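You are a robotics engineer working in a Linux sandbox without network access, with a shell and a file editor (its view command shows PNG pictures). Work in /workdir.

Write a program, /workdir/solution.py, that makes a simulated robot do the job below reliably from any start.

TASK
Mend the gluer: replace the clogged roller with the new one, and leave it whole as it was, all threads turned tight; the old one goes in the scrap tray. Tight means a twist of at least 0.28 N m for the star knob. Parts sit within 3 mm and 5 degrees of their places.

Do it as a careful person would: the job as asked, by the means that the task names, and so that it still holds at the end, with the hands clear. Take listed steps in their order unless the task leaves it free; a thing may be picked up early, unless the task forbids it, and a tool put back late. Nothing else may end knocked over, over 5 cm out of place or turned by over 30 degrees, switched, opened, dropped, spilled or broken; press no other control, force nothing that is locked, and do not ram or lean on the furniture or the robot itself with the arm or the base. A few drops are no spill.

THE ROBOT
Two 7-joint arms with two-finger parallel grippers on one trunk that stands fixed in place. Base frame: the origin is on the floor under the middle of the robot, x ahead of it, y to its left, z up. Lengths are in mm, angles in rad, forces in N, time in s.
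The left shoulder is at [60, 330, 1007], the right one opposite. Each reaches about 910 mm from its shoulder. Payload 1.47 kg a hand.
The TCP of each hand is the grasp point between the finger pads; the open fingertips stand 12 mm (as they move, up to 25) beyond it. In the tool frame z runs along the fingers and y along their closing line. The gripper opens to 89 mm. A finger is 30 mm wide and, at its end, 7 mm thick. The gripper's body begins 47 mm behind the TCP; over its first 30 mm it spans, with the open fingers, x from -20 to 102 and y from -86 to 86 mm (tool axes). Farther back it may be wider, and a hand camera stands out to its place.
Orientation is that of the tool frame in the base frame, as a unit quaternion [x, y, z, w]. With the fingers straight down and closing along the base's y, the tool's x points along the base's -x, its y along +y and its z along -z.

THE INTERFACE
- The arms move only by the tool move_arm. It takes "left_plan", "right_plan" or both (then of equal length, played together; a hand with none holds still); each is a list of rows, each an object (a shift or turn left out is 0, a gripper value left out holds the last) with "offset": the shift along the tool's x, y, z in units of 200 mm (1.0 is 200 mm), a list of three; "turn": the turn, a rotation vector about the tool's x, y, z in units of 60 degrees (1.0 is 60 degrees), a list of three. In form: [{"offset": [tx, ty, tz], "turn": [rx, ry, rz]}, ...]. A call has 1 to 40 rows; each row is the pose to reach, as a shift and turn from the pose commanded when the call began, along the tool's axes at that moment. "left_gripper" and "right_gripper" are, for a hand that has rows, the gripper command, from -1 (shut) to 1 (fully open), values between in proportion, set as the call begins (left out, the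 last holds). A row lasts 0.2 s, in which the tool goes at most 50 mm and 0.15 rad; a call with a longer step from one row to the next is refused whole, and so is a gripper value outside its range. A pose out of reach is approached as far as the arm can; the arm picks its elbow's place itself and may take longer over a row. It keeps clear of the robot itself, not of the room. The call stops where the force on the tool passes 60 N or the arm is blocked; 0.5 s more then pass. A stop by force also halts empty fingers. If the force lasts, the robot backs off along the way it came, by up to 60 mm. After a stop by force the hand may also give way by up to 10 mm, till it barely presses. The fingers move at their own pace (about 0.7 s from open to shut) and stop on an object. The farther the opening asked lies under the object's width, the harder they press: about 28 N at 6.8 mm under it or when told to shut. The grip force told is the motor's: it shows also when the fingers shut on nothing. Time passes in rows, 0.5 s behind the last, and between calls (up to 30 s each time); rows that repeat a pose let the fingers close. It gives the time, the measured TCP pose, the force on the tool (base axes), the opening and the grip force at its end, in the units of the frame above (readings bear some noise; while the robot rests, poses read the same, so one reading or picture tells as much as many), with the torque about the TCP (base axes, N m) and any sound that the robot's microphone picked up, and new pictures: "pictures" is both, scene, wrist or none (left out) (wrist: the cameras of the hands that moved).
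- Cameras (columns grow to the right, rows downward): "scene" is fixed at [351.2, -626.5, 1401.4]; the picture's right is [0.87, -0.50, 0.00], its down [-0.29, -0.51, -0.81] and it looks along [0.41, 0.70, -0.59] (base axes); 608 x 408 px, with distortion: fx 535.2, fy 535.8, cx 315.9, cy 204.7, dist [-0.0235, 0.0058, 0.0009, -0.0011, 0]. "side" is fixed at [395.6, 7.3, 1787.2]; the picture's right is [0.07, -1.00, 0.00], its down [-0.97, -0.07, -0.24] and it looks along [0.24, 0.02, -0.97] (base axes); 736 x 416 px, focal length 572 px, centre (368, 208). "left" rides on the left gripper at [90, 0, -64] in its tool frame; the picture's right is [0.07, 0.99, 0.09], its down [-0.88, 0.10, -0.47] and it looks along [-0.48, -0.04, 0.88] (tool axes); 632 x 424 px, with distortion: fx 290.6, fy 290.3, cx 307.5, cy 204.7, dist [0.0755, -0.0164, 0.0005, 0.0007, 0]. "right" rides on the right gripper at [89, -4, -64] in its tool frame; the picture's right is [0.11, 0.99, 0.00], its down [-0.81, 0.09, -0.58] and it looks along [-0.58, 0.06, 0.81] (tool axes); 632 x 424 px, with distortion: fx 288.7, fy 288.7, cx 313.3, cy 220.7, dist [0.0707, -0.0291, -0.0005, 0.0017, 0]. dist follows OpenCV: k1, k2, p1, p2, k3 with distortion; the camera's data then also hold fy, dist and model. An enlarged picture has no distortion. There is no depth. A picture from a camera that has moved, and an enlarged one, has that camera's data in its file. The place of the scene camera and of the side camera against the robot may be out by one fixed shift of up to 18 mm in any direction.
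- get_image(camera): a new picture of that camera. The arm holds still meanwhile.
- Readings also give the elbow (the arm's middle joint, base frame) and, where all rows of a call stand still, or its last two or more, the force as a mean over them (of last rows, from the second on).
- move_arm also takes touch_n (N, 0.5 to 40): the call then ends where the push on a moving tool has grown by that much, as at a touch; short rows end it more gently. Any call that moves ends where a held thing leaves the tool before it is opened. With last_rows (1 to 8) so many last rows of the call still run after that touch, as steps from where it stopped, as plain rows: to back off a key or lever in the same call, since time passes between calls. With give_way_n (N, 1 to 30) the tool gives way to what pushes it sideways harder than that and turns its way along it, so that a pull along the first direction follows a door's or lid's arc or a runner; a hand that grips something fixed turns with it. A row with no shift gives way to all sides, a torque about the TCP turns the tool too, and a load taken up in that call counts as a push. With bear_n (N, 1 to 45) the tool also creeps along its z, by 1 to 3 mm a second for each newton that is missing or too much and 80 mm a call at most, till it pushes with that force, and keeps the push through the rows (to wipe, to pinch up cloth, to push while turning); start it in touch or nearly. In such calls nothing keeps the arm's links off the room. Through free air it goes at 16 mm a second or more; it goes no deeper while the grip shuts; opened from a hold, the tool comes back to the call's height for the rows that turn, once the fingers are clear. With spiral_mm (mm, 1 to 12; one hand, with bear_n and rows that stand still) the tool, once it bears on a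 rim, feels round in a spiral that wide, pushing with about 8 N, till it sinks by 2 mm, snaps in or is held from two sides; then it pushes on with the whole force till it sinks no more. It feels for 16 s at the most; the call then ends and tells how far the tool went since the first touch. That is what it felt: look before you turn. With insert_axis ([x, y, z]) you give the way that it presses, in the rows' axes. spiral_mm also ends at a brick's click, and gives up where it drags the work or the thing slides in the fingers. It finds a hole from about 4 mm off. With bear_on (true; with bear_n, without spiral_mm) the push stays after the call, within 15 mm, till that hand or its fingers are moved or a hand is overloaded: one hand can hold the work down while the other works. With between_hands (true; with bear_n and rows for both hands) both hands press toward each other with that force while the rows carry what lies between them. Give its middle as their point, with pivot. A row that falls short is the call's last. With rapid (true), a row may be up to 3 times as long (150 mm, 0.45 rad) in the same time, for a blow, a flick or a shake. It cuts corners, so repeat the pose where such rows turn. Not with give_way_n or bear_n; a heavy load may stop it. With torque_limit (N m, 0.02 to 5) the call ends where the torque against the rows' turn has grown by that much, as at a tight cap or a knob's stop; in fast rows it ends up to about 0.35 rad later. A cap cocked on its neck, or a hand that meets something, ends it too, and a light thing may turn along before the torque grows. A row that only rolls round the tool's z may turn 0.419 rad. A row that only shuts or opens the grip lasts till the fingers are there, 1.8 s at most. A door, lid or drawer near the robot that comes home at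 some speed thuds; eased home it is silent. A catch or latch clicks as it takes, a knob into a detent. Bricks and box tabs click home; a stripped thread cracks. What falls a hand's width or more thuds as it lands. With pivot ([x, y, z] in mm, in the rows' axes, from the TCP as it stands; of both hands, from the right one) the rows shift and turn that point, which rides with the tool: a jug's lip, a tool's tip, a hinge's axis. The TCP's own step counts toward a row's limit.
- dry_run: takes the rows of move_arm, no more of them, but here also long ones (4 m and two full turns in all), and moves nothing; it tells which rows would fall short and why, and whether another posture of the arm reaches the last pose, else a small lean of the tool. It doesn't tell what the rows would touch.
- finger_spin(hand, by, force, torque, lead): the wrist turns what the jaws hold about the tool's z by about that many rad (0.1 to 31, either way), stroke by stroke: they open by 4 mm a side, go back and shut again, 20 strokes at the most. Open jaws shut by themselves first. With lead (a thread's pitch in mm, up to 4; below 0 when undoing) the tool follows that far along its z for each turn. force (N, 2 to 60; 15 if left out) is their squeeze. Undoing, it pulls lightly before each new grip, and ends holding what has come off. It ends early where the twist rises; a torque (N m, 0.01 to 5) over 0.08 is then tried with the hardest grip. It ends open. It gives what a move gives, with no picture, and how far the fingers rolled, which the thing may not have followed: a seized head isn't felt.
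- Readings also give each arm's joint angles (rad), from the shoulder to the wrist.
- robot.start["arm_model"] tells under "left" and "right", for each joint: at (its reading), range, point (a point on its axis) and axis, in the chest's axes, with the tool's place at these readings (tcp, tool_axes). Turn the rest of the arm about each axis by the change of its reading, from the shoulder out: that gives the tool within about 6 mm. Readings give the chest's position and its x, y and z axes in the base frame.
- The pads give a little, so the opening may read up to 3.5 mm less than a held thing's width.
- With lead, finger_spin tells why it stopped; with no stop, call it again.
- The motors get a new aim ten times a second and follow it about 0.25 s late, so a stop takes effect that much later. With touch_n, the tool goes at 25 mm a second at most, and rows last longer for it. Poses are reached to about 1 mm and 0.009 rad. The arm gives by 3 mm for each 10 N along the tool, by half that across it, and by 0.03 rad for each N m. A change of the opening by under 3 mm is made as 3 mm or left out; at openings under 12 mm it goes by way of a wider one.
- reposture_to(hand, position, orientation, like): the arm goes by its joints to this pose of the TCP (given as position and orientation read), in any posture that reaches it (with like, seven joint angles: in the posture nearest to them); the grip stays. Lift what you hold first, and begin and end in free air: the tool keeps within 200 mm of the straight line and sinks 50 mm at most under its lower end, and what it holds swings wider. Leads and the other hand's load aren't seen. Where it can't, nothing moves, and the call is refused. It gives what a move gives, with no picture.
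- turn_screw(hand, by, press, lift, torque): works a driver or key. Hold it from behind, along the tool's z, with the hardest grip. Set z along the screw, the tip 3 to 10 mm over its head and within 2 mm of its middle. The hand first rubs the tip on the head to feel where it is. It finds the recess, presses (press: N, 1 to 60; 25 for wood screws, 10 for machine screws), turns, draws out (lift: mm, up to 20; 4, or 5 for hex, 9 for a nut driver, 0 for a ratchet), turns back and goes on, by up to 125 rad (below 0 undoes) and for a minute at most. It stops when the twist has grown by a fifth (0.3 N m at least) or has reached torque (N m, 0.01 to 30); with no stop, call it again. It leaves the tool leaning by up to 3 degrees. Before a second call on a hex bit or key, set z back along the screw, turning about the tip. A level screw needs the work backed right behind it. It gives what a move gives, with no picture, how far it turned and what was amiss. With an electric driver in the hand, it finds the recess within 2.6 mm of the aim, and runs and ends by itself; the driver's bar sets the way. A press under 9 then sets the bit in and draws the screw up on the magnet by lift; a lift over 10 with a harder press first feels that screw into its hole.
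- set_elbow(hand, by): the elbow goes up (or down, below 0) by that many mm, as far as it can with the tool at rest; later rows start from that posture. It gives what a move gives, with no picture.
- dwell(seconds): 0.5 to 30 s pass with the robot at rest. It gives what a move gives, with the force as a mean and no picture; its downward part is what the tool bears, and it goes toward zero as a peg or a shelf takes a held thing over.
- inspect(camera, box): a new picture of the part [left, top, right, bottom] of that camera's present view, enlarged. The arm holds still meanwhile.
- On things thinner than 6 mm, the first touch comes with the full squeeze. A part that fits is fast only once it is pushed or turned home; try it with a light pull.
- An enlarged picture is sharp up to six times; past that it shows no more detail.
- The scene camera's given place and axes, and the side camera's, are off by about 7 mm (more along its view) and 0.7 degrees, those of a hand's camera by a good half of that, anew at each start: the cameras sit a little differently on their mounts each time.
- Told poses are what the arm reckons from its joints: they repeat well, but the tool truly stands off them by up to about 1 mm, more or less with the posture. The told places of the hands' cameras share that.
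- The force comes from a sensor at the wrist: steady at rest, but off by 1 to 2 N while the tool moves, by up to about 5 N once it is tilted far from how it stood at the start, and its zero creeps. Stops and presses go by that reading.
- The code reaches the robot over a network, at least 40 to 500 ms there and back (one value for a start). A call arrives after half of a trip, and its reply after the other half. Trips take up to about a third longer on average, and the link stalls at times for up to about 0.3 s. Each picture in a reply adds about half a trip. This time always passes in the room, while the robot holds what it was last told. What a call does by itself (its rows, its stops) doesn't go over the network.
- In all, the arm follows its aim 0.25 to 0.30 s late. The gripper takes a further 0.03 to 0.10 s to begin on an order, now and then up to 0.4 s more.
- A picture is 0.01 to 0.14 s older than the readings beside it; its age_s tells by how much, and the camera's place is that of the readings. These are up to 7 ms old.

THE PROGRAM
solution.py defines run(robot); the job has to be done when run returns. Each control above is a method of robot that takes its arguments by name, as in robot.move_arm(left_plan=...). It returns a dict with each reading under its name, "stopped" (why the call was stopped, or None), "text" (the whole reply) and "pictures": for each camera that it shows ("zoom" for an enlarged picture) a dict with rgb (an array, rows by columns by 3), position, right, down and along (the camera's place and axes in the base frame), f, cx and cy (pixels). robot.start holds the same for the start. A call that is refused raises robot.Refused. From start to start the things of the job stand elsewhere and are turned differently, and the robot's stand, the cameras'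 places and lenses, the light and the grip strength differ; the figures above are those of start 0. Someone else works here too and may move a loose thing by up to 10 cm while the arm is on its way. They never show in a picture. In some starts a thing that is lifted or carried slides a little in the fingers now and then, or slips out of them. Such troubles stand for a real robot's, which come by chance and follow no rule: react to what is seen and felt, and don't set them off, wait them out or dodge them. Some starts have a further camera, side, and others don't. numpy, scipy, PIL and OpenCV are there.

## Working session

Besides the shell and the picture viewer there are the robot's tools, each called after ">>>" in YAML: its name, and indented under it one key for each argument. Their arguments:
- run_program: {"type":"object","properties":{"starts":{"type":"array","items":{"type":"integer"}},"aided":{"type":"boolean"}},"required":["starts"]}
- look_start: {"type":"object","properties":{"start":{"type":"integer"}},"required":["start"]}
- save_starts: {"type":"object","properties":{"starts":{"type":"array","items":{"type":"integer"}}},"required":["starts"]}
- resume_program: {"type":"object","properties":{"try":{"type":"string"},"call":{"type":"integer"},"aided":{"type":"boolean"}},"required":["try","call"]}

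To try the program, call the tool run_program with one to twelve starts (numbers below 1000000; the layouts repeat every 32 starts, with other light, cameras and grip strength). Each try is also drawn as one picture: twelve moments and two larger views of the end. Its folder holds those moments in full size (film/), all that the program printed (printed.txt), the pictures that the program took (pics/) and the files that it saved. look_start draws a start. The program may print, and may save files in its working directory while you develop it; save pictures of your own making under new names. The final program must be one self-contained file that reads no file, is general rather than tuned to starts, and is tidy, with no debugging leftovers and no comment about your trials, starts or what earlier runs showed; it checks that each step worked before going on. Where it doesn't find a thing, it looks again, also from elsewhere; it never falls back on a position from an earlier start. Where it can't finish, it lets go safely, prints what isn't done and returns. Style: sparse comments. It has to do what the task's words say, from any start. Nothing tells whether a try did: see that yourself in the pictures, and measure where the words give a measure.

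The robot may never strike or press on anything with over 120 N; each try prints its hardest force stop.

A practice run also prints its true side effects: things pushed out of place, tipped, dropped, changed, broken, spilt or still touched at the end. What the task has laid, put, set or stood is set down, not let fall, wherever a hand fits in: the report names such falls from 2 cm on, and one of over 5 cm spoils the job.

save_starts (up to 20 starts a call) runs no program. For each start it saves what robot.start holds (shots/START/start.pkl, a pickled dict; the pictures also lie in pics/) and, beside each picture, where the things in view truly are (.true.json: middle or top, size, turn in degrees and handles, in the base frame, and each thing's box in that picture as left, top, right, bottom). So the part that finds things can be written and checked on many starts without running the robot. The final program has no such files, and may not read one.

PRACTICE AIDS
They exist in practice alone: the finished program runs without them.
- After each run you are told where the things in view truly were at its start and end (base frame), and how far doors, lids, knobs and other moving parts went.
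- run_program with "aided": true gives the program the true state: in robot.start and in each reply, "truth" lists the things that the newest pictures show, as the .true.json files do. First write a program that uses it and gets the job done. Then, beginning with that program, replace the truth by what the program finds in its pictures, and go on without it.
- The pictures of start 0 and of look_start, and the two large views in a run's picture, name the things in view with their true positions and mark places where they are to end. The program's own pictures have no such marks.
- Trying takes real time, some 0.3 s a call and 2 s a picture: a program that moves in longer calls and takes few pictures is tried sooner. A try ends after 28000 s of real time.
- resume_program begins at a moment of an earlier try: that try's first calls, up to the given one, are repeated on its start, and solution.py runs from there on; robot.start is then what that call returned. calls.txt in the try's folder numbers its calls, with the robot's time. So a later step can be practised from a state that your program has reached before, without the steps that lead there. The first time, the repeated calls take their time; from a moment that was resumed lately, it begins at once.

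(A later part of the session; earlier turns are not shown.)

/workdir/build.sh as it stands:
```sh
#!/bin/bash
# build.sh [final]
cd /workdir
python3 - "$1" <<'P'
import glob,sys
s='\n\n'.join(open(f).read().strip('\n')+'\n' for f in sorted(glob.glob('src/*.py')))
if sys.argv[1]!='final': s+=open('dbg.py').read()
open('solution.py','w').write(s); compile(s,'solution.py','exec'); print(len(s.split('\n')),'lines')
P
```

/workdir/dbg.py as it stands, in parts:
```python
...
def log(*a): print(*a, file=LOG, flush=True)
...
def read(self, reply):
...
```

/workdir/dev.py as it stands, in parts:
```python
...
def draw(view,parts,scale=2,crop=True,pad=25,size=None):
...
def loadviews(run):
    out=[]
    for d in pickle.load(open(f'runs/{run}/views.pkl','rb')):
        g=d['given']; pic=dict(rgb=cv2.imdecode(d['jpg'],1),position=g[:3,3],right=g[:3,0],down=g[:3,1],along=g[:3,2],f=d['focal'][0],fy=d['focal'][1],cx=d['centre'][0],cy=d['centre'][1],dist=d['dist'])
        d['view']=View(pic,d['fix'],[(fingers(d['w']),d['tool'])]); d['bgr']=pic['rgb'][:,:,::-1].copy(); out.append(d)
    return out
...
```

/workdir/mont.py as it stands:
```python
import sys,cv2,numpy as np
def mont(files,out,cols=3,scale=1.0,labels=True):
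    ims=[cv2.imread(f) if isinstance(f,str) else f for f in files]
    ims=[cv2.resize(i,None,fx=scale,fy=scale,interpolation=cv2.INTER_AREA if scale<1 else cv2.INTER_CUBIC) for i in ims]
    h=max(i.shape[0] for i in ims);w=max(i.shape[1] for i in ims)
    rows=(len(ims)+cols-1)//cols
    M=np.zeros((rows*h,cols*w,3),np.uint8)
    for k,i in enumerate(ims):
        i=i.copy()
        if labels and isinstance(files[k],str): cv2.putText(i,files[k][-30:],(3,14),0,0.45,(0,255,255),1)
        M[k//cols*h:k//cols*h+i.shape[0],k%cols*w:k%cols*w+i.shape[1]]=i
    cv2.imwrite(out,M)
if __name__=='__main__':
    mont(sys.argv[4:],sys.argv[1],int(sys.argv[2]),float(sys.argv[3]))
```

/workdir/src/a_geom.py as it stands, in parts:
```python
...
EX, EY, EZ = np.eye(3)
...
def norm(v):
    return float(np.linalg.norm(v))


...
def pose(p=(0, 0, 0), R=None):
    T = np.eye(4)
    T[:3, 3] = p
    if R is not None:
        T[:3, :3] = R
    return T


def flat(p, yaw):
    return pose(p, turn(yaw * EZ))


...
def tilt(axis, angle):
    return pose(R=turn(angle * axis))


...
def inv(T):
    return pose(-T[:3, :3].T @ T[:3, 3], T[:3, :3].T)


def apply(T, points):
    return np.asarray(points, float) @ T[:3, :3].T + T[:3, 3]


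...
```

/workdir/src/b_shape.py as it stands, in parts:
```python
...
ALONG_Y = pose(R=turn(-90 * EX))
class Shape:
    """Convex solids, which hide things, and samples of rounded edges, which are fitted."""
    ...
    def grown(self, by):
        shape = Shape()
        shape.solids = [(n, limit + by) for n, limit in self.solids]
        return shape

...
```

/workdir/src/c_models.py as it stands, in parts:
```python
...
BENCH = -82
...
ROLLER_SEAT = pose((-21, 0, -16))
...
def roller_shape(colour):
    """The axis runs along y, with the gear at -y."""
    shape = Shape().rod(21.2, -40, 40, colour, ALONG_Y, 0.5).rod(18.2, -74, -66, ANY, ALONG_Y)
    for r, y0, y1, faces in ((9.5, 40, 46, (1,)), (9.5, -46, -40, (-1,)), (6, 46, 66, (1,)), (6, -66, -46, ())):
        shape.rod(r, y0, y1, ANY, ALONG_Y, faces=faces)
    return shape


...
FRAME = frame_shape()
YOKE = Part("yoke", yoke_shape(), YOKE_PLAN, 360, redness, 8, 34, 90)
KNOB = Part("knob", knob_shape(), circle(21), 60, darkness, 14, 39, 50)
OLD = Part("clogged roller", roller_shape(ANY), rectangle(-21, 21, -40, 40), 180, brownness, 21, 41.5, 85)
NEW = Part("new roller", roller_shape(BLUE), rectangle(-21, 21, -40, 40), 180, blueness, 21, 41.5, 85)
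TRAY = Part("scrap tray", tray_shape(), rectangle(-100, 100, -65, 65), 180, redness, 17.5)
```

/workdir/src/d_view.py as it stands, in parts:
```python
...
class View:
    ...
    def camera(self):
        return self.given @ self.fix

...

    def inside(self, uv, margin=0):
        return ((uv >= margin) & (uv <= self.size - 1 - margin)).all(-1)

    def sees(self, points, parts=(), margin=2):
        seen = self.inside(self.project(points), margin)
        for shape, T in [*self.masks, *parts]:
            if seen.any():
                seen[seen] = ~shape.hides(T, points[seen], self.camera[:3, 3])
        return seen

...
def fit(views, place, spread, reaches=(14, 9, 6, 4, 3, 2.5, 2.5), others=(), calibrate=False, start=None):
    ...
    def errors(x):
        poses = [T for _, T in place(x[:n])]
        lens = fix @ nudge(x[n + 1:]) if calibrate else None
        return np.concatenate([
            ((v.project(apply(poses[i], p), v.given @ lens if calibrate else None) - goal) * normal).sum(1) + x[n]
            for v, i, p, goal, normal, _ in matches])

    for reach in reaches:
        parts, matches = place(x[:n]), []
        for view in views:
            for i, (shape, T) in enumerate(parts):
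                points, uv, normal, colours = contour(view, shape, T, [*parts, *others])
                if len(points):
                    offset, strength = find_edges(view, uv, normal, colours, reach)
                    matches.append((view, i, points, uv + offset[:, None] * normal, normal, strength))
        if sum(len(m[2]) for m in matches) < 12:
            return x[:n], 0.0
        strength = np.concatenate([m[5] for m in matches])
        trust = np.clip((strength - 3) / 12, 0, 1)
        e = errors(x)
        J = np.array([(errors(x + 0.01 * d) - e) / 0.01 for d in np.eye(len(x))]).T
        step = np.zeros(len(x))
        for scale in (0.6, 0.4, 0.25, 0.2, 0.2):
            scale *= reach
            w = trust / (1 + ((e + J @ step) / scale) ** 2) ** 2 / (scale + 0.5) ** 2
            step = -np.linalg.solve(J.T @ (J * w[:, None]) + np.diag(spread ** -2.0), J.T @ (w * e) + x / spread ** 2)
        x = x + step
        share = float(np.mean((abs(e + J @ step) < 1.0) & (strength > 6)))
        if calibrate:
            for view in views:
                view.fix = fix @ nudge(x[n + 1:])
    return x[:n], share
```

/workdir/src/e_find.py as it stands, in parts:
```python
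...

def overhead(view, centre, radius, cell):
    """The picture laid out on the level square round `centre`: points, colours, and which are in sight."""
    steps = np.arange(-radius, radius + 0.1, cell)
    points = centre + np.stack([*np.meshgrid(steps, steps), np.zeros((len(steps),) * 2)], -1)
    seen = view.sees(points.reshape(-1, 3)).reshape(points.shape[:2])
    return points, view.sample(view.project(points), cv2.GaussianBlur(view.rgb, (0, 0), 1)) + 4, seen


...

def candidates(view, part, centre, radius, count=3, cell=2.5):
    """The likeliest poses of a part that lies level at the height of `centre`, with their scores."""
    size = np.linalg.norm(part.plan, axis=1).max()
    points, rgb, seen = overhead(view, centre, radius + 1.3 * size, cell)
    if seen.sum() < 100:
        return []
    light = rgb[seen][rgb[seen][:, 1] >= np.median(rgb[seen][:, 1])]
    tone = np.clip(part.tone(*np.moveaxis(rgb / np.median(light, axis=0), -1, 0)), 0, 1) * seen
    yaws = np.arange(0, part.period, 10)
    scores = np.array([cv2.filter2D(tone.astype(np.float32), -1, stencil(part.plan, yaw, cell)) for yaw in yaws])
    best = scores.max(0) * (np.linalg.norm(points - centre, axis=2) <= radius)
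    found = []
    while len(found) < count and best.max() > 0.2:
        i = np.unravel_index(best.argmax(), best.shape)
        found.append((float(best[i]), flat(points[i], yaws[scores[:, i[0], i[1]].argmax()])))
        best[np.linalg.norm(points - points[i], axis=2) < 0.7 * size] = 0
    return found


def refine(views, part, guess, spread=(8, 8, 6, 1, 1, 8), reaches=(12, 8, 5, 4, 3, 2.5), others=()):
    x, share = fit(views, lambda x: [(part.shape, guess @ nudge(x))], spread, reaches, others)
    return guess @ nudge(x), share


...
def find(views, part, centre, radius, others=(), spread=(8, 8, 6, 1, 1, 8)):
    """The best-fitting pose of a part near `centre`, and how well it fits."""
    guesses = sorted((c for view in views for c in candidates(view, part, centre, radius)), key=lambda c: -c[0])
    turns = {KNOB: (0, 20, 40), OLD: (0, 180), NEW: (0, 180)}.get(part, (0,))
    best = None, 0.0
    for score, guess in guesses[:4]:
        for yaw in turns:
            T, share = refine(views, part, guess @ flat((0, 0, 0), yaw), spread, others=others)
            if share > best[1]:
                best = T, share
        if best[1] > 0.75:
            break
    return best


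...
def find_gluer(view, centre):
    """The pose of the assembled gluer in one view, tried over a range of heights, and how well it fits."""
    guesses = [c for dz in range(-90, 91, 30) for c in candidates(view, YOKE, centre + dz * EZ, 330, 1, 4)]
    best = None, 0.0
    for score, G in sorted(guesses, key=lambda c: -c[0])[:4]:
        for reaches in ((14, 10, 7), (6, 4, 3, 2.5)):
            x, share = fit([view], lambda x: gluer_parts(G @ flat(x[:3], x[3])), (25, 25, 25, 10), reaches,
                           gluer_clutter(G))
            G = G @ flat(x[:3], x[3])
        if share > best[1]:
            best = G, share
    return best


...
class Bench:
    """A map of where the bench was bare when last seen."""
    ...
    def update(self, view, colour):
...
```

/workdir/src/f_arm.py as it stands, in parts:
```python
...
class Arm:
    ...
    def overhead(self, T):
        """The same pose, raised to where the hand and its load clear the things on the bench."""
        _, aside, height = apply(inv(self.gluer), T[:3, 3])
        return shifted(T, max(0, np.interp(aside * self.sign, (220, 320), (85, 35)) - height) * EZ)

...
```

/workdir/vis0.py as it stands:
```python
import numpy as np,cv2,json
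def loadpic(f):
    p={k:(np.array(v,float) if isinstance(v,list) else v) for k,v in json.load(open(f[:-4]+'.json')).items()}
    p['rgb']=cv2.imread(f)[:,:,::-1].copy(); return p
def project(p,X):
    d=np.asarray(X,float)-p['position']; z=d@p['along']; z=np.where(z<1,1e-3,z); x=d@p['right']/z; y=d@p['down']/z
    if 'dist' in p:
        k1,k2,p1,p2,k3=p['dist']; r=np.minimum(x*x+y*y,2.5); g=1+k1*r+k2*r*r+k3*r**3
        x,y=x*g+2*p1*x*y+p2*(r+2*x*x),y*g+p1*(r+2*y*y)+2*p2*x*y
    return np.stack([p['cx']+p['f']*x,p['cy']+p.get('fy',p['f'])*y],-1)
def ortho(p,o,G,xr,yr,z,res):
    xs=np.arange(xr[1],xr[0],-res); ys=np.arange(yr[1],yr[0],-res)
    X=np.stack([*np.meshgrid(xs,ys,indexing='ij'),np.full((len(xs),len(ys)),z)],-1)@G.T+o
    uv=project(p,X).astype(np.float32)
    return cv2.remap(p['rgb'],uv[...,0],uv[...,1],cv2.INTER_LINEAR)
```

```bash
cd /workdir && cat dbg.py dev.py && ls runs/016_start0 && sed -n 125,200p runs/016_start0/log.txt
```

```text
# ================= debug layer (development only)
import sys, time, pickle, traceback
np.set_printoptions(precision=1, suppress=True, linewidth=220)
LOG = open('log.txt', 'w'); S = dict(n=0, truth={}, job=None, t=0, views=[])
def log(*a): print(*a, file=LOG, flush=True)
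def callers():
    f = sys._getframe(2); names = []
    while f and len(names) < 9:
        n = f.f_code.co_name
        if n not in names and n not in ('<lambda>', 'action', 'persist', 'wrapper', 'run', '_run', '<module>', '<genexpr>', '<listcomp>', 'play', 'still', 'move'): names.append(n)
        if n in ('run', '_run'): break
        f = f.f_back
    return '<'.join(names[:3])
def rel(arm, T):
    if arm.gluer is None: return T[:3, 3]
    return (inv(arm.gluer) @ T)[:3, 3]
_read = Arm.read
def read(self, reply):
    r = _read(self, reply)
    if 'text' in reply and hasattr(self, 'aim'):
        S['n'] += 1; S['t'] = reply['time']
        extra = [l for l in reply['text'].split('\n') if l and not l.startswith(('left_', 'right_', 'chest', 'time', 'left joints', 'right joints'))]
        log('%3d %6.1f %s %-36s' % (S['n'], reply['time'], self.side[0], callers()), rel(self, self.pose), 'roll %.0f lean %.0f st %.0f q7 %.1f' % (self.roll(self.pose), between(self.pose[:3, 2], -EZ), self.stretch(self.pose), reply[self.side + '_joint angles'][6]),
            'w', self.width, 'f', self.force, 'tq %.2f %.2f %.2f' % tuple(self.torque), *[e.replace('the force on the tool changed by as much as','touch').replace(' hand)',')')[:150] for e in extra])
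    for t in reply.get('truth', []) or []:
        if 'centre' in t: S['truth'][t['name']] = (S['n'], t)
    return r
Arm.read = read
NAMES = {'yoke': 'bearing yoke', 'knob': 'star knob', 'clogged roller': 'clogged roller', 'new roller': 'roller', 'scrap tray': 'scrap tray'}
def versus(part):
    if part.pose is None: return ''
    own = 'at %s yaw %.1f tilt %.1f' % (part.pose[:3, 3], heading(part.pose[:3, 0]), between(part.pose[:3, 2], EZ))
    if NAMES[part.name] not in S['truth']: return own
    n, t = S['truth'][NAMES[part.name]]
    U = flat(t['centre'], t['yaw'] + (90 if part in (YOKE, OLD, NEW) else 0))
    if part in (OLD, NEW): U = U @ pose((0, 5, 0))
    return own + ' ERR %s %.1f (tilt %s age %d)' % (part.pose[:3, 3] - U[:3, 3], wrap(heading(part.pose[:3, 0]) - heading(U[:3, 0]), 360 if part in (OLD, NEW) else part.period), t['tilt'], S['n'] - n)
_fit = fit
def fit(*a, **k):
    r = _fit(*a, **k); S.setdefault('shares', []).append(round(r[1], 2)); return r
def traced(name, show):
    f = getattr(Job, name)
    def wrapper(self, *a, **k):
        S['job'] = self; n0 = len(S.setdefault('shares', [])); t = time.process_time()
        part = next((x for x in a if isinstance(x, Part)), None) or next((x.load for x in a if isinstance(x, Arm)), None)
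        r = f(self, *a, **k)
        log('      >>', name, part.name if part else '', show(self, a, r, part), S['shares'][n0:][-14:], 'cpu %.1f' % (time.process_time() - t))
        return r
    setattr(Job, name, wrapper)
traced('spot', lambda j, a, r, p: '%s %s' % (r, versus(p)))
traced('inspect_hold', lambda j, a, r, p: '%s hold %s %s' % (r, a[0].hold[:3, 3], versus(p)))
traced('calibrate', lambda j, a, r, p: 'G %s %.1f fix %s %s' % (a[0].gluer[:3, 3], heading(a[0].gluer[:3, 0]), a[0].fix[:3, 3], rotvec(a[0].fix[:3, :3])))
_fp = Job.free_places
def free_places(self, arm, part, grasp, margin=0):
    t = time.process_time(); r = list(_fp(self, arm, part, grasp, margin))
    log('      >> places', part.name, 'margin', margin, len({tuple(T[:2, 3]) for T in r}), 'cpu %.1f' % (time.process_time() - t)); return r
Job.free_places = free_places
traced('turn_knob', lambda j, a, r, p: 'by %.1f knob %s twist %.2f' % (a[0], np.round(rel(j.main, KNOB.pose), 2).tolist(), j.twist()))
_look = Arm.look
def look(self):
    v = _look(self)
    S['views'].append(dict(n=S['n'], who=callers(), side=self.side, given=v.given, fix=v.fix, focal=v.focal, centre=v.centre, dist=v.dist, jpg=cv2.imencode('.png', v.rgb.astype(np.uint8))[1], tool=self.pose, w=self.width, G=self.gluer,
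                           load=self.load.name if self.load else None, hold=self.hold, poses={p.name: p.pose for p in (YOKE, KNOB, OLD, NEW, TRAY)}, truth={k: t for k, (n, t) in S['truth'].items() if n == S['n']}))
    return v
Arm.look = look
_run = run
def run(robot):
    t = time.time()
    try:
        _run(robot)
    except Exception:
        log(traceback.format_exc()); print(traceback.format_exc()[-700:])
    finally:
        pickle.dump(S['views'], open('views.pkl', 'wb'))
        log('calls', S['n'], 'pictures', len(S['views']), 'sim', S['t'], 'real %.0f' % (time.time() - t))
import glob,pickle,json,sys,time
for f in sorted(glob.glob('/workdir/src/[a-g]_*.py')): exec(compile(open(f).read(),f,'exec'))
from mont import mont
from vis0 import loadpic
from kin0 import truth
np.set_printoptions(precision=2,suppress=True,linewidth=200)
def mk(v,fix=None): return View(v['pic'],fix,[(fingers(v['w']),pose(v['p'],v['R']))])
def runs(): return {int(f.split('start')[1].split('/')[0]):pickle.load(open(f,'rb')) for f in sorted(glob.glob('/workdir/runs/01[12]_*/views.pkl'))}
def draw(view,parts,scale=2,crop=True,pad=25,size=None):
    im=cv2.resize(view.rgb[:,:,::-1].astype(np.uint8),None,fx=scale,fy=scale,interpolation=cv2.INTER_CUBIC); U=[]
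    for sh,T in parts:
        if len(sh.edges)==0: continue
        p,uv,n,c=contour(view,sh,T,parts); U.append(uv)
        for u in uv: cv2.circle(im,tuple(((u+.5)*scale*16-8).astype(int)),12,(0,255,255),-1,cv2.LINE_AA,4)
    U=np.concatenate(U)
    if crop and len(U):
        a=np.maximum((U.min(0)-pad)*scale,0).astype(int); b=((U.max(0)+pad)*scale).astype(int); im=im[a[1]:b[1],a[0]:b[0]]
    if size: k=size/max(im.shape[:2]); im=cv2.resize(im,None,fx=k,fy=k,interpolation=cv2.INTER_AREA)
    return im
def gtruth(s): y=truth(s)['bearing yoke']; return flat(y['centre'],y['yaw']+90)
def orthog(view,G,xr,yr,z,res,grid=10):
    xs=np.arange(xr[1],xr[0],-res); ys=np.arange(yr[1],yr[0],-res)
    X=apply(G,np.stack([*np.meshgrid(xs,ys,indexing='ij'),np.full((len(xs),len(ys)),z)],-1))
    im=np.clip(255*(view.sample(view.project(X))[:,:,::-1]/255)**0.75,0,255).astype(np.uint8).copy(); o=im.copy()
    for x in range(-1000,1000,grid):
        r=int(round((xr[1]-x)/res)); c=int(round((yr[1]-x)/res))
        if 0<=r<len(xs): o[r]=255; 
        if 0<=c<len(ys): o[:,c]=255
    im=cv2.addWeighted(im,.75,o,.25,0)
    for x in range(-1000,1000,2*grid):
        cv2.putText(im,str(x),(0,int((xr[1]-x)/res)+4),0,.4,(0,255,255)); cv2.putText(im,str(x),(int((yr[1]-x)/res)-12,10),0,.4,(0,255,255))
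    return im
def loadviews(run):
    out=[]
    for d in pickle.load(open(f'runs/{run}/views.pkl','rb')):
        g=d['given']; pic=dict(rgb=cv2.imdecode(d['jpg'],1),position=g[:3,3],right=g[:3,0],down=g[:3,1],along=g[:3,2],f=d['focal'][0],fy=d['focal'][1],cx=d['centre'][0],cy=d['centre'][1],dist=d['dist'])
        d['view']=View(pic,d['fix'],[(fingers(d['w']),d['tool'])]); d['bgr']=pic['rgb'][:,:,::-1].copy(); out.append(d)
    return out
PARTS={p.name:p for p in (YOKE,KNOB,OLD,NEW,TRAY)}
def sheet(run,ns,out='v/a.png',cols=3,scale=1):
    V={d['n']:d for d in loadviews(run)}; ims=[]
    for n in ns:
        im=V[n]['bgr'].copy(); cv2.putText(im,'%d %s'%(n,V[n]['who']),(3,14),0,.45,(0,255,255)); ims.append(im)
    mont(ims,out,cols,scale)
calls.txt
film
film.png
log.txt
pics
printed.txt
solution.py
views.pkl
109  299.0 l turn_knob<unscrew<knob_off           [42.5 -0.9 49.1] roll 240 lean 0 st 607 q7 0.9 w 39.2 f [0.6 0.9 0.2] tq 0.04 -0.04 0.01
      >> turn_knob  by 120.0 knob [42.47, -0.8, 28.77] twist 0.00 [] cpu 0.0
110  300.5 l knob_is_free<unscrew<knob_off        [42.5 -0.9 49.1] roll 240 lean 0 st 607 q7 0.9 w 39.2 f [ 3.   0.2 -5.1] tq 0.02 -0.15 0.03
111  302.7 l release<unscrew<knob_off             [42.5 -0.9 49. ] roll 240 lean 0 st 607 q7 0.9 w 60.0 f [-0.2  0.1  0.1] tq 0.03 -0.01 0.00
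112  307.1 l grip_knob<unscrew<knob_off           [42.4 -1.2 48.4] roll 120 lean 0 st 607 q7 -1.0 w 60.0 f [-0.3 -0.2  0.2] tq 0.04 -0.03 0.00
113  309.1 l shut<grip_knob<unscrew               [42.4 -1.4 48.8] roll 120 lean 0 st 607 q7 -1.0 w 39.2 f [-0.  -0.2  0.3] tq 0.05 -0.02 0.00
114  313.5 l turn_knob<unscrew<knob_off           [42.9 -0.7 48.9] roll 240 lean 0 st 606 q7 0.9 w 39.2 f [-0.1 -0.   0.3] tq 0.03 0.00 0.01
      >> turn_knob  by 120.0 knob [42.46, -0.89, 29.18] twist 0.01 [] cpu 0.0
115  315.1 l knob_is_free<unscrew<knob_off        [42.5 -0.6 53.7] roll 240 lean 0 st 606 q7 0.9 w 39.2 f [-0.2 -0.1 -0.4] tq 0.02 -0.01 -0.01
116  316.0 l look<inspect_hold<unscrew            [42.4 -0.6 53.6] roll 240 lean 0 st 606 q7 0.9 w 39.2 f [-0.2 -0.1 -0.4] tq 0.02 -0.02 0.00
      >> inspect_hold knob True hold [-0.1 -0.  19.8] at [677.2  63.4 855.8] yaw 156.6 tilt 0.8 ERR [ 0.2  0.4 -0.2] -0.4 (tilt 0 age 0) [0.76] cpu 0.1
117  317.6 l rise<unscrew<knob_off                [42.2 -0.1 88.9] roll 240 lean 0 st 614 q7 0.9 w 39.2 f [-0.1 -0.1 -0.5] tq 0.02 0.00 0.01
      >> places yoke margin 20 22 cpu 0.1
      >> places yoke margin 8 39 cpu 0.1
      >> places yoke margin 0 45 cpu 0.2
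      >> places knob margin 0 91 cpu 0.5
118  322.8 l travel<park<knob_off                 [-50.7 471.2  34. ] roll 264 lean 1 st 521 q7 1.2 w 39.2 f [-0.3  0.  -0.2] tq 0.02 -0.04 -0.01
119  323.8 l look<inspect_hold<park               [-50.7 471.   34.4] roll 264 lean 1 st 521 q7 1.2 w 39.2 f [-0.3 -0.2 -0.4] tq 0.04 -0.03 0.00
      >> inspect_hold knob True hold [-0.1 -0.2 20. ] at [610.9 539.9 836.4] yaw -135.0 tilt 0.5 ERR [-1.1  0.9 -0.6] 0.0 (tilt 1 age 0) [0.8] cpu 0.1
120  325.2 l set_down<park<knob_off               [-50.7 471.5  -1.4] roll 264 lean 1 st 515 q7 1.2 w 39.2 f [-0.2 -0.3 -0.1] tq 0.04 -0.01 0.01
121  327.9 l lower<set_down<park                  [-50.4 471.3 -39.1] roll 264 lean 1 st 513 q7 1.1 w 39.2 f [-0.2 -0.3 -0.4] tq 0.05 -0.02 0.00
122  331.2 l lower<set_down<park                  [-50.2 471.3 -48.3] roll 264 lean 1 st 513 q7 1.1 w 39.2 f [-0.2 -0.3  0.5] tq 0.04 -0.03 0.00 stopped in row 13 (left): touch was asked; the commanded pose now lies on the row's line, as far along as the tool got
123  333.0 l release<set_down<park                [-50.2 471.3 -48.3] roll 264 lean 1 st 513 q7 1.1 w 54.8 f [-0.2 -0.3  0.3] tq 0.03 -0.03 0.01
124  334.8 l rise<set_down<park                   [-50.9 471.1   6.9] roll 264 lean 1 st 516 q7 1.2 w 54.8 f [-0.3 -0.2  0.5] tq 0.04 -0.02 -0.01
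125  335.8 l travel<pick<yoke_off                 [-50.7 470.2  34.2] roll 264 lean 1 st 520 q7 1.2 w 54.8 f [-0.3 -0.1  0.1] tq 0.02 -0.02 0.00
126  339.2 l travel<pick<yoke_off                 [42.5  0.5 84.2] roll 290 lean 0 st 614 q7 1.8 w 54.8 f [-0.1  0.1  0.3] tq 0.00 -0.02 -0.01
127  340.7 l travel<pick<yoke_off                 [42.4 -0.  74.4] roll 290 lean 0 st 612 q7 1.8 w 50.0 f [-0.2 -0.1  0.4] tq 0.01 -0.02 0.00
128  341.7 l look<pick<yoke_off                   [42.4 -0.  74.5] roll 290 lean 0 st 612 q7 1.8 w 50.0 f [-0.2 -0.1  0.3] tq 0.02 -0.03 0.00
      >> spot yoke True at [635.   65.8 821.3] yaw -3.2 tilt 0.3 ERR [ 0.  -0.2 -0.7] 0.8 (tilt 0 age 0) [0.97] cpu 0.0
129  342.9 l pick<yoke_off                        [42.1 -1.  57.3] roll 290 lean 1 st 606 q7 1.7 w 50.0 f [-0.3  0.   0.4] tq 0.01 -0.04 0.00
130  346.8 l lower<pick<yoke_off                  [42.8 -0.8 18.7] roll 290 lean 0 st 600 q7 1.7 w 50.0 f [-0.1 -0.1  0.2] tq 0.03 -0.01 0.00
131  347.8 l look<pick<yoke_off                   [42.8 -0.8 18.7] roll 290 lean 0 st 600 q7 1.7 w 50.0 f [-0.1 -0.2  0.2] tq 0.01 -0.01 0.00
      >> spot yoke True at [634.9  66.1 821.6] yaw -3.2 tilt 0.1 ERR [-0.1  0.1 -0.4] 0.8 (tilt 0 age 0) [0.98] cpu 0.0
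132  349.8 l shut<close_on<pick                   [42.8 -0.8 18.8] roll 290 lean 0 st 600 q7 1.7 w 34.5 f [-0.3 -0.1  0.6] tq -0.09 -0.03 -0.03
133  351.4 l rise<pick<yoke_off                   [42.5 -0.8 63.4] roll 290 lean 1 st 607 q7 1.8 w 34.5 f [-0.2  0.  -2. ] tq 0.01 -0.08 -0.01
134  352.4 l look<inspect_hold<pick               [42.7 -0.6 63.2] roll 290 lean 0 st 608 q7 1.8 w 34.5 f [-0.3 -0.1 -2.1] tq 0.02 -0.08 0.00
      >> inspect_hold yoke True hold [  0.4 -42.5  18.8] at [635.2  66.2 866.2] yaw -3.1 tilt 0.3 ERR [-0.8  0.2 -0.8] 0.9 (tilt 0 age 0) [0.98] cpu 0.1
      >> places yoke margin 0 8 cpu 0.0
135  353.7 l travel<park<yoke_off                 [42.4 -0.5 84.8] roll 290 lean 0 st 612 q7 1.8 w 34.5 f [-0.1 -0.3 -1.6] tq 0.04 -0.07 0.00
136  359.0 l travel<park<yoke_off                 [ 63.8 491.7  35.6] roll 102 lean 1 st 635 q7 -1.4 w 34.5 f [-0.1 -0.1 -2.2] tq 0.01 0.03 0.01
137  360.0 l look<inspect_hold<park               [ 63.7 491.8  35.7] roll 102 lean 0 st 636 q7 -1.4 w 34.5 f [-0.2 -0.2 -2.1] tq 0.00 0.01 0.00
      >> inspect_hold yoke True hold [ -0.  -42.2  19.5] at [762.9 575.2 838.1] yaw -149.8 tilt 0.5 ERR [-0.1  1.2 -0.9] 1.2 (tilt 0 age 0) [1.0] cpu 0.1
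138  361.4 l set_down<park<yoke_off               [ 64.6 491.1  -7.8] roll 101 lean 0 st 631 q7 -1.4 w 34.5 f [-0.3 -0.3 -2. ] tq 0.02 0.01 0.00
139  364.1 l lower<set_down<park                  [ 65.  491.7 -45.6] roll 101 lean 0 st 630 q7 -1.4 w 34.5 f [-0.3 -0.1 -2. ] tq -0.01 0.00 0.00
140  367.6 l lower<set_down<park                  [ 64.8 491.2 -55.2] roll 101 lean 0 st 629 q7 -1.4 w 34.5 f [-0.1 -0.1 -1.1] tq 0.13 -0.08 -0.02 stopped in row 14 (left): touch was asked; the commanded pose now lies on the row's line, as far along as the tool got
141  369.2 l release<set_down<park                [ 64.7 491.2 -55.1] roll 101 lean 0 st 629 q7 -1.4 w 50.0 f [-0.4 -0.3  0. ] tq 0.04 -0.03 0.00
142  371.0 l rise<set_down<park                   [ 63.9 491.8  -0.8] roll 101 lean 0 st 632 q7 -1.4 w 50.0 f [-0.4 -0.2  0.1] tq 0.03 -0.05 0.00
143  372.8 l travel<search<scrap_old_roller       [ 63.3 491.9  33.5] roll 101 lean 0 st 635 q7 -1.4 w 50.0 f [-0.6 -0.3  0.5] tq 0.05 -0.09 0.00
144  376.4 l travel<search<scrap_old_roller       [ 21.7 270.2 139.5] roll 50 lean 0 st 572 q7 -2.2 w 88.8 f [-0.3 -0.1  0.2] tq 0.01 -0.04 0.00
145  377.3 l look<search<scrap_old_roller         [ 21.6 270.2 139.5] roll 50 lean 0 st 572 q7 -2.2 w 88.8 f [-0.3 -0.2  0.2] tq 0.03 -0.04 0.00
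146  381.1 l travel<search<scrap_old_roller       [ 20.9 270.3 138.3] roll 140 lean 0 st 571 q7 -0.7 w 88.8 f [-0.3 -0.3  0.2] tq 0.04 -0.04 -0.01
147  382.0 l look<search<scrap_old_roller         [ 20.9 270.2 138.5] roll 140 lean 0 st 571 q7 -0.7 w 88.8 f [-0.2 -0.2  0.4] tq 0.02 -0.04 0.01
      >> spot scrap tray True at [659.2 324.8 759. ] yaw 75.9 tilt 0.1 ERR [-0.8  0.8  1. ] 0.9 (tilt 0 age 0) [0.08, 1.0, 1.0] cpu 0.6
148  387.4 l travel<pick<scrap_old_roller         [-20.4   0.2  85.5] roll 292 lean 0 st 558 q7 1.9 w 88.8 f [-0.2  0.1  0.4] tq 0.01 -0.03 -0.01
149  389.2 l travel<pick<scrap_old_roller         [-20.   -0.7  54.9] roll 292 lean 0 st 551 q7 1.8 w 58.0 f [-0.3 -0.3  0.2] tq 0.05 -0.04 -0.01
150  390.9 l look<pick<scrap_old_roller           [-21.2   0.1  53.8] roll 292 lean 0 st 549 q7 1.8 w 58.0 f [-0.3 -0.2  0.3] tq 0.01 -0.02 0.01
      >> spot clogged roller True at [614.1  67.1 804.2] yaw -3.2 tilt 0.9 ERR [-0.3 -0.9 -1.8] 0.8 (tilt 0 age 0) [0.67, 0.55, 0.0, 0.33, 0.0, 0.0, 0.28, 0.25, 0.27, 0.3, 0.27, 0.31, 0.26, 0.19] cpu 0.3
151  392.4 l pick<scrap_old_roller                [-20.9  -1.2  35.7] roll 292 lean 1 st 548 q7 1.9 w 58.0 f [-0.2  0.   0.5] tq 0.01 -0.02 0.01
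152  396.3 l lower<pick<scrap_old_roller          [-21.1  -0.1  -3.7] roll 292 lean 1 st 542 q7 1.8 w 58.0 f [-0.3 -0.2  0.2] tq 0.04 -0.05 0.00
153  397.3 l look<pick<scrap_old_roller           [-21.2  -0.2  -3.7] roll 292 lean 1 st 542 q7 1.8 w 58.0 f [-0.3 -0.2  0.3] tq 0.05 -0.05 0.00
      >> spot clogged roller False at [614.1  67.1 804.2] yaw -3.2 tilt 0.9 ERR [-0.3 -0.9 -1.8] 0.8 (tilt 0 age 0) [0.53, 0.38, 0.39, 0.45, 0.25, 0.13, 0.12, 0.1, 0.0, 0.0, 0.0, 0.05, 0.0, 0.0] cpu 0.2
154  399.4 l rise<pick<scrap_old_roller           [-20.9  -1.   47.1] roll 292 lean 1 st 550 q7 1.9 w 58.0 f [-0.4 -0.2  0.1] tq 0.03 -0.05 0.00
155  400.6 l travel<pick<scrap_old_roller         [-20.8  -0.8  51.2] roll 292 lean 1 st 551 q7 1.9 w 58.0 f [-0.3  0.   0.1] tq 0.01 -0.06 0.01
156  401.6 l look<pick<scrap_old_roller           [-21.   -0.7  50.8] roll 292 lean 1 st 550 q7 1.9 w 58.0 f [-0.3 -0.3  0.1] tq 0.03 -0.04 0.01
      >> spot clogged roller True at [591.6  54.6 764.9] yaw 176.7 tilt 0.1 ERR [-22.8 -13.4 -41.1] -179.3 (tilt 0 age 0) [0.71, 0.48, 0.28, 0.32, 0.21, 0.22, 0.22, 0.29, 0.0, 0.76] cpu 0.2
157  403.2 l travel<pick<scrap_old_roller         [-20.7  -0.6  85.4] roll 292 lean 1 st 558 q7 1.9 w 58.0 f [-0.3 -0.2  0.2] tq 0.03 -0.03 0.00
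158  408.7 l travel<pick<scrap_old_roller         [-40.9 -13.3  84.8] roll 128 lean 0 st 544 q7 -0.8 w 58.0 f [ 0.  -0.1  0.3] tq 0.00 0.01 -0.01
159  409.9 l travel<pick<scrap_old_roller         [-42.8 -14.   84.2] roll 114 lean 0 st 542 q7 -1.1 w 58.0 f [-0.3 -0.3  0.2] tq 0.04 -0.05 0.01
160  411.1 l travel<pick<scrap_old_roller         [-38.6 -14.3  18.9] roll 114 lean 1 st 528 q7 -1.0 w 59.2 f [4.2 0.3 7.8] tq 0.10 -0.37 -0.02
161  412.1 l look<pick<scrap_old_roller           [-37.8 -14.2  18. ] roll 114 lean 1 st 528 q7 -1.0 w 59.2 f [ 4.5 -0.2  6.8] tq 0.11 -0.35 -0.02
      >> spot clogged roller False at [591.6  54.6 764.9] yaw 176.7 tilt 0.1 ERR [-21.8 -13.4 -41.1] -179.3 (tilt 22 age 0) [0.31, 0.31, 0.13, 0.21, 0.26, 0.3, 0.0, 0.0, 0.19, 0.19, 0.09, 0.2, 0.5, 0.46] cpu 0.2
162  413.8 l travel<search<pick                   [-41.7 -14.2  77.6] roll 114 lean 0 st 542 q7 -1.1 w 58.0 f [-0.3 -0.1  0.3] tq 0.02 -0.04 0.00
163  416.6 l travel<search<pick                   [-42.3 -14.1 139. ] roll 50 lean 0 st 559 q7 -2.1 w 88.8 f [-0.4  0.   0.3] tq 0.00 -0.06 -0.01
164  417.6 l look<search<pick                     [-42.5 -14.  138.6] roll 50 lean 0 st 559 q7 -2.1 w 88.8 f [-0.3 -0.1  0.1] tq 0.04 -0.04 0.00
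165  421.2 l travel<search<pick                   [-42.3 -14.3 138.3] roll 140 lean 0 st 560 q7 -0.6 w 88.8 f [-0.3 -0.1  0.3] tq 0.03 -0.04 0.00
166  422.1 l look<search<pick                     [-42.4 -14.4 138.1] roll 140 lean 0 st 560 q7 -0.6 w 88.8 f [-0.4 -0.1  0.3] tq 0.02 -0.05 0.01
```

View /workdir/start0/pics/000_scene.png

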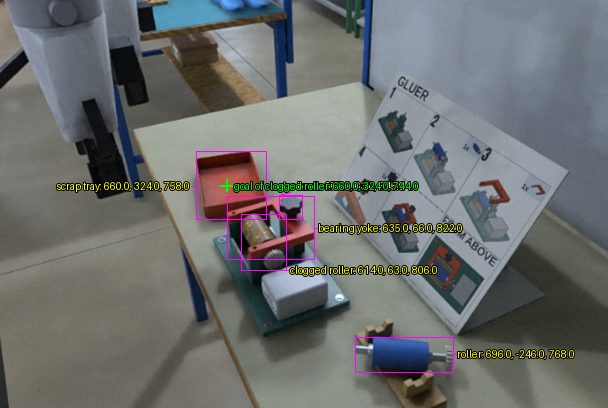

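```bash
cd /workdir && cat > t14.py <<'E'
from dev import *
V={d['n']:d for d in loadviews('016_start0')}
ims=[]
for n in (150,153,156,164):
    d=V[n]; t=d['truth']['clogged roller']
    U=flat(t['centre'],t['yaw']+90)@pose((0,5,0))
    T,s=refine([d['view']],OLD,d['G']@ROLLER_SEAT,others=[(FRAME,d['G'])])
    print(n,s,(inv(d['G'])@T)[:3,3])
    ims.append(draw(d['view'],[(OLD.shape,T),(Shape.grown(FRAME,0),d['G'])],2,size=800))
mont(ims,'v/a.png',2,1)
E
python3 t14.py
```

```text
150 0.6666666666666666 [-20.81  -0.59 -17.76]
153 0.6105263157894737 [-20.9   -0.17 -12.8 ]
156 0.673469387755102 [-20.86  -0.72 -17.34]
164 0.8723404255319149 [-20.88   0.58 -17.53]
```

View /workdir/v/a.png

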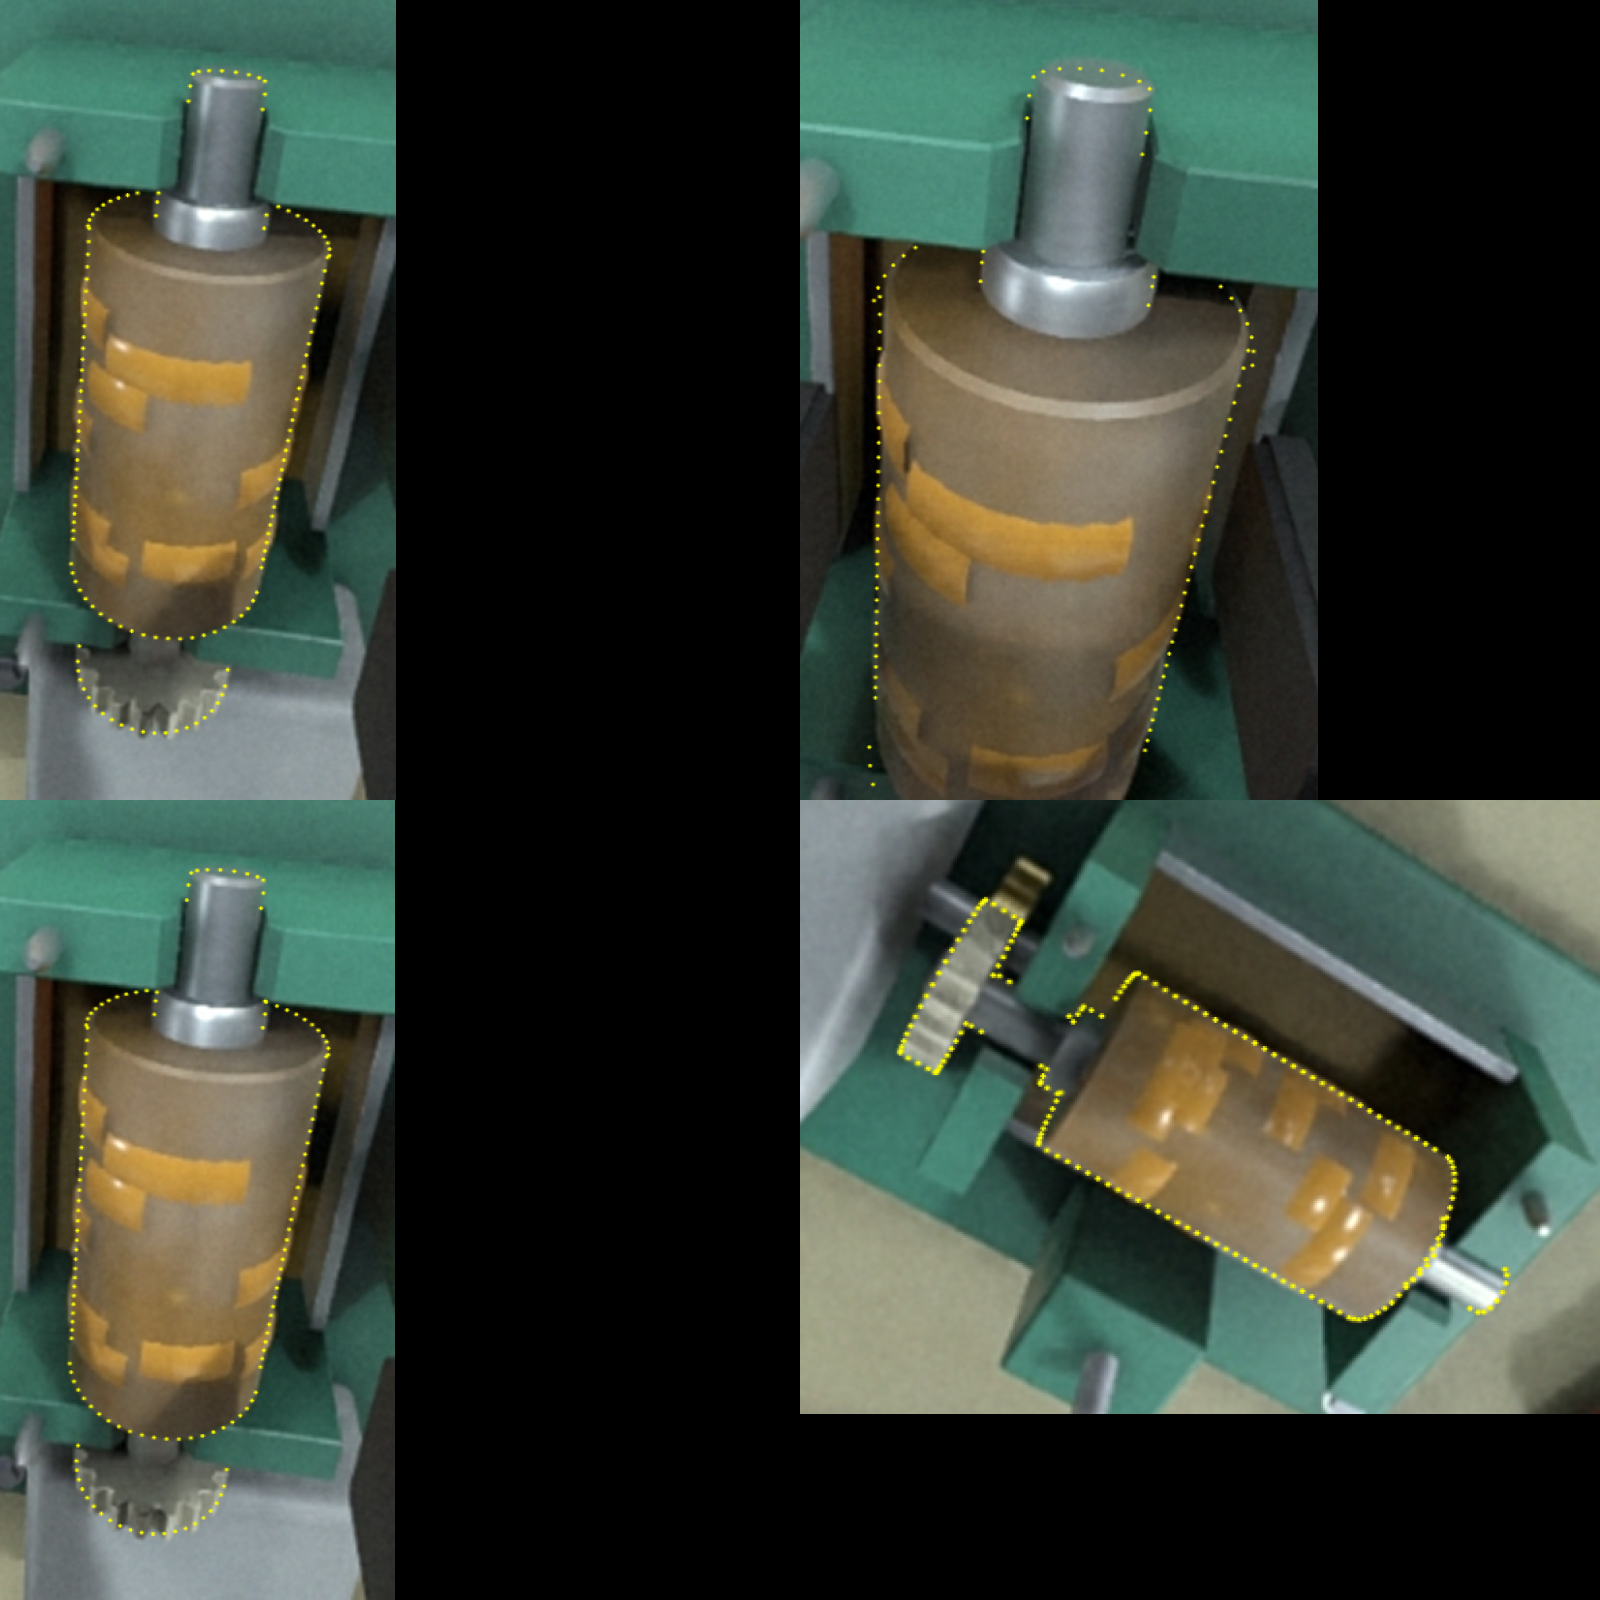

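```bash
cd /workdir && python3 - <<'E'
import re
def sub(f,a,b,n=1):
    s=open(f).read(); assert s.count(a)>=1,(f,a); open(f,'w').write(s.replace(a,b) if n==0 else s.replace(a,b,n))
open('ed.py','w').write('''def sub(f,a,b):
    import glob
    f=glob.glob('/workdir/src/'+f+'_*.py')[0] if len(f)==1 else f
    s=open(f).read(); assert s.count(a)==1,(f,a,s.count(a)); open(f,'w').write(s.replace(a,b))
''')
from ed import sub
sub('d','''        if sum(len(m[2]) for m in matches) < 12:
            return x[:n], 0.0
        strength = np.concatenate([m[5] for m in matches])
        trust = np.clip((strength - 3) / 12, 0, 1)
        e = errors(x)
        J = np.array([(errors(x + 0.01 * d) - e) / 0.01 for d in np.eye(len(x))]).T
''','''        if sum(len(m[2]) for m in matches) < 12:
            return x[:n], 0.0
        strength = np.concatenate([m[5] for m in matches])
        slack = np.concatenate([np.maximum(1, 0.5 * v.scale(apply(parts[i][1], p))) for v, i, p, *_ in matches])
        trust = np.clip((strength - 3) / 12, 0, 1)
        e = errors(x) / slack
        J = np.array([(errors(x + 0.01 * d) / slack - e) / 0.01 for d in np.eye(len(x))]).T
''')
sub('d','''share = float(np.mean((abs(e + J @ step) < 1.0) & (strength > 6)))''','''share = np.sum((abs(e + J @ step) < 1.0) & (strength > 6)) / max(len(e), 30)''')
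sub('d','''    def inside(self, uv, margin=0):''','''    def scale(self, points):
        """Pixels per mm at these points."""
        return self.focal[0] / np.linalg.norm(points - self.camera[:3, 3], axis=-1)

    def inside(self, uv, margin=0):''')
sub('e','''def overhead(view, centre, radius, cell):''','''def overhead(view, centre, radius, cell, others):''')
sub('e','''view.sees(points.reshape(-1, 3)).reshape''','''view.sees(points.reshape(-1, 3), others).reshape''')
sub('e','''def candidates(view, part, centre, radius, count=3, cell=2.5):''','''def candidates(view, part, centre, radius, others=(), count=3, cell=2.5):''')
sub('e','''radius + 1.3 * size, cell)''','''radius + 1.3 * size, cell, others)''')
sub('e','''    guesses = sorted((c for view in views for c in candidates(view, part, centre, radius)), key=lambda c: -c[0])''','''    guesses = sorted((c for v in views for c in candidates(v, part, centre, radius, others)), key=lambda c: -c[0])''')
sub('e','''centre + dz * EZ, 330, 1, 4)''','''centre + dz * EZ, 330, (), 1, 4)''')
sub('c','''colour, ALONG_Y, 0.5).rod''','''colour, ALONG_Y, 1.5).rod''')
sub('dbg.py','''_run = run
def run(robot):
    t = time.time()
    try:
        _run(robot)''','''import os
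STEPS = ['prepare', 'knob_off', 'yoke_off', 'scrap_old_roller', 'fit_new_roller', 'yoke_on', 'knob_on', 'check']
ALL = (YOKE, KNOB, OLD, NEW, TRAY); STATES = {}
def checkpoint(name):
    f = getattr(Job, name)
    def wrapper(self):
        if S.get('resume'):
            if S['resume'][0] != name: return
            n, job, arms, poses = S.pop('resume')[1]; S['n'] = n
            for arm, d in zip(self.arms, arms): arm.__dict__.update(d)
            self.__dict__.update(job); self.main = getattr(self, job['main'])
            for p, T in zip(ALL, poses): p.pose = T
        if self.main is not None:
            STATES[name] = (S['t'], copy.deepcopy((S['n'], {**{k: v for k, v in self.__dict__.items() if k not in ('left', 'right', 'arms', 'robot')}, 'main': self.main.side}, [{k: v for k, v in a.__dict__.items() if k != 'robot'} for a in self.arms], [p.pose for p in ALL])))
            STATES[name][1][1]['bench'] = STATES[name][1][1]['bench'].__dict__
            pickle.dump(STATES, open('states.pkl', 'wb'))
        log('=====', name, 'after call', S['n'])
        return f(self)
    setattr(Job, name, wrapper)
for _n in STEPS: checkpoint(_n)
_run = run
def run(robot):
    t = time.time()
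    try:
        if robot.start['time'] > 1:
            st = pickle.load(open('/workdir/runs/' + open('/workdir/resume.txt').read().strip() + '/states.pkl', 'rb'))
            name = min(st, key=lambda k: abs(st[k][0] - robot.start['time'])); state = st[name][1]
            b = Bench(np.eye(4)); b.__dict__.update(state[1]['bench']); state[1]['bench'] = b
            S['resume'] = (name, state); S['t'] = robot.start['time']
        _run(robot)''')
E
python3 t14.py; cat t9.py | head -40
```

```text
150 0.75 [-20.83   0.15 -16.76]
153 0.7849462365591398 [-20.89   0.63 -12.87]
156 0.6712328767123288 [-20.89   0.04 -16.38]
164 0.8882978723404256 [-21.22   0.62 -16.71]
from dev import *
C=pickle.load(open('cal.pkl','rb')); D=runs()
def err(T,U,per=360): d=inv(U)@T; return np.r_[d[:3,3],wrap(heading(d[:3,0]),per)]
for s,V in D.items():
    G=gtruth(s); tr={t['name']:t for v in V for t in v['truth']}
    for v in V[:2]:
        t=time.time(); T,sh=find_gluer(mk(v),vec(650,0,820)); print(s,v['side'],'gluer',None if T is None else err(T,G),'%.2f %.1fs'%(sh,time.time()-t))
    U=flat(tr['scrap tray']['centre'],tr['scrap tray']['yaw'])
    for vs in ([V[0]],[v for v in V if v['tag']=='tray']):
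        t=time.time(); T,sh=find([mk(v,C[s,'left'][1]) for v in vs],TRAY,apply(G,(0,280,BENCH+17)),250); print('   tray',None if T is None else err(T,U,180),'%.2f %.1fs'%(sh,time.time()-t))
    k=tr['roller']; U=flat(k['centre'],k['yaw']+90)@pose((0,5,0))
    for vs in ([V[1]],[v for v in V if v['tag']=='roller']):
        vs=[mk(v,C[s,'right'][1]) for v in vs]
        t=time.time(); T,sh=find(vs,NEW,apply(G,(0,-300,BENCH+28)),250); print('   new',None if T is None else err(T,U),'%.2f %.1fs'%(sh,time.time()-t),'teeth',np.array([[teeth([v],T),teeth([v],T@flat((0,0,0),180))] for v in vs]).ravel()*100,[round(c[0],2) for c in candidates(vs[0],NEW,apply(G,(0,-300,BENCH+28)),250)])
```

```bash
cd /workdir && python3 - <<'E'
from ed import sub
sub('g','''        results = [refine(views, part, part.pose @ tilt(EZ, yaw), others=others) for yaw in turns]
        if max(share for _, share in results) < 0.75:
            centre = part.pose[:3, 3]
            for z in {round(centre[2]), round(arm.gluer[2, 3] + BENCH + part.rest + 3)}:
                results.append(find(views, part, np.r_[centre[:2], z], radius, others))
        T, share = max(results, key=lambda result: result[1])
''','''        results = [refine(views, part, part.pose @ tilt(EZ, yaw), others=others) for yaw in turns]
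        if max(share for _, share in results) < 0.66:
            centre = part.pose[:3, 3]
            for z in {round(centre[2]), round(arm.gluer[2, 3] + BENCH + part.rest + 3)}:
                results.append(find(views, part, np.r_[centre[:2], z], radius, others))
        T, share = max(results, key=lambda result: result[1])
''')
E
./build.sh
```

```text
1369 lines
```

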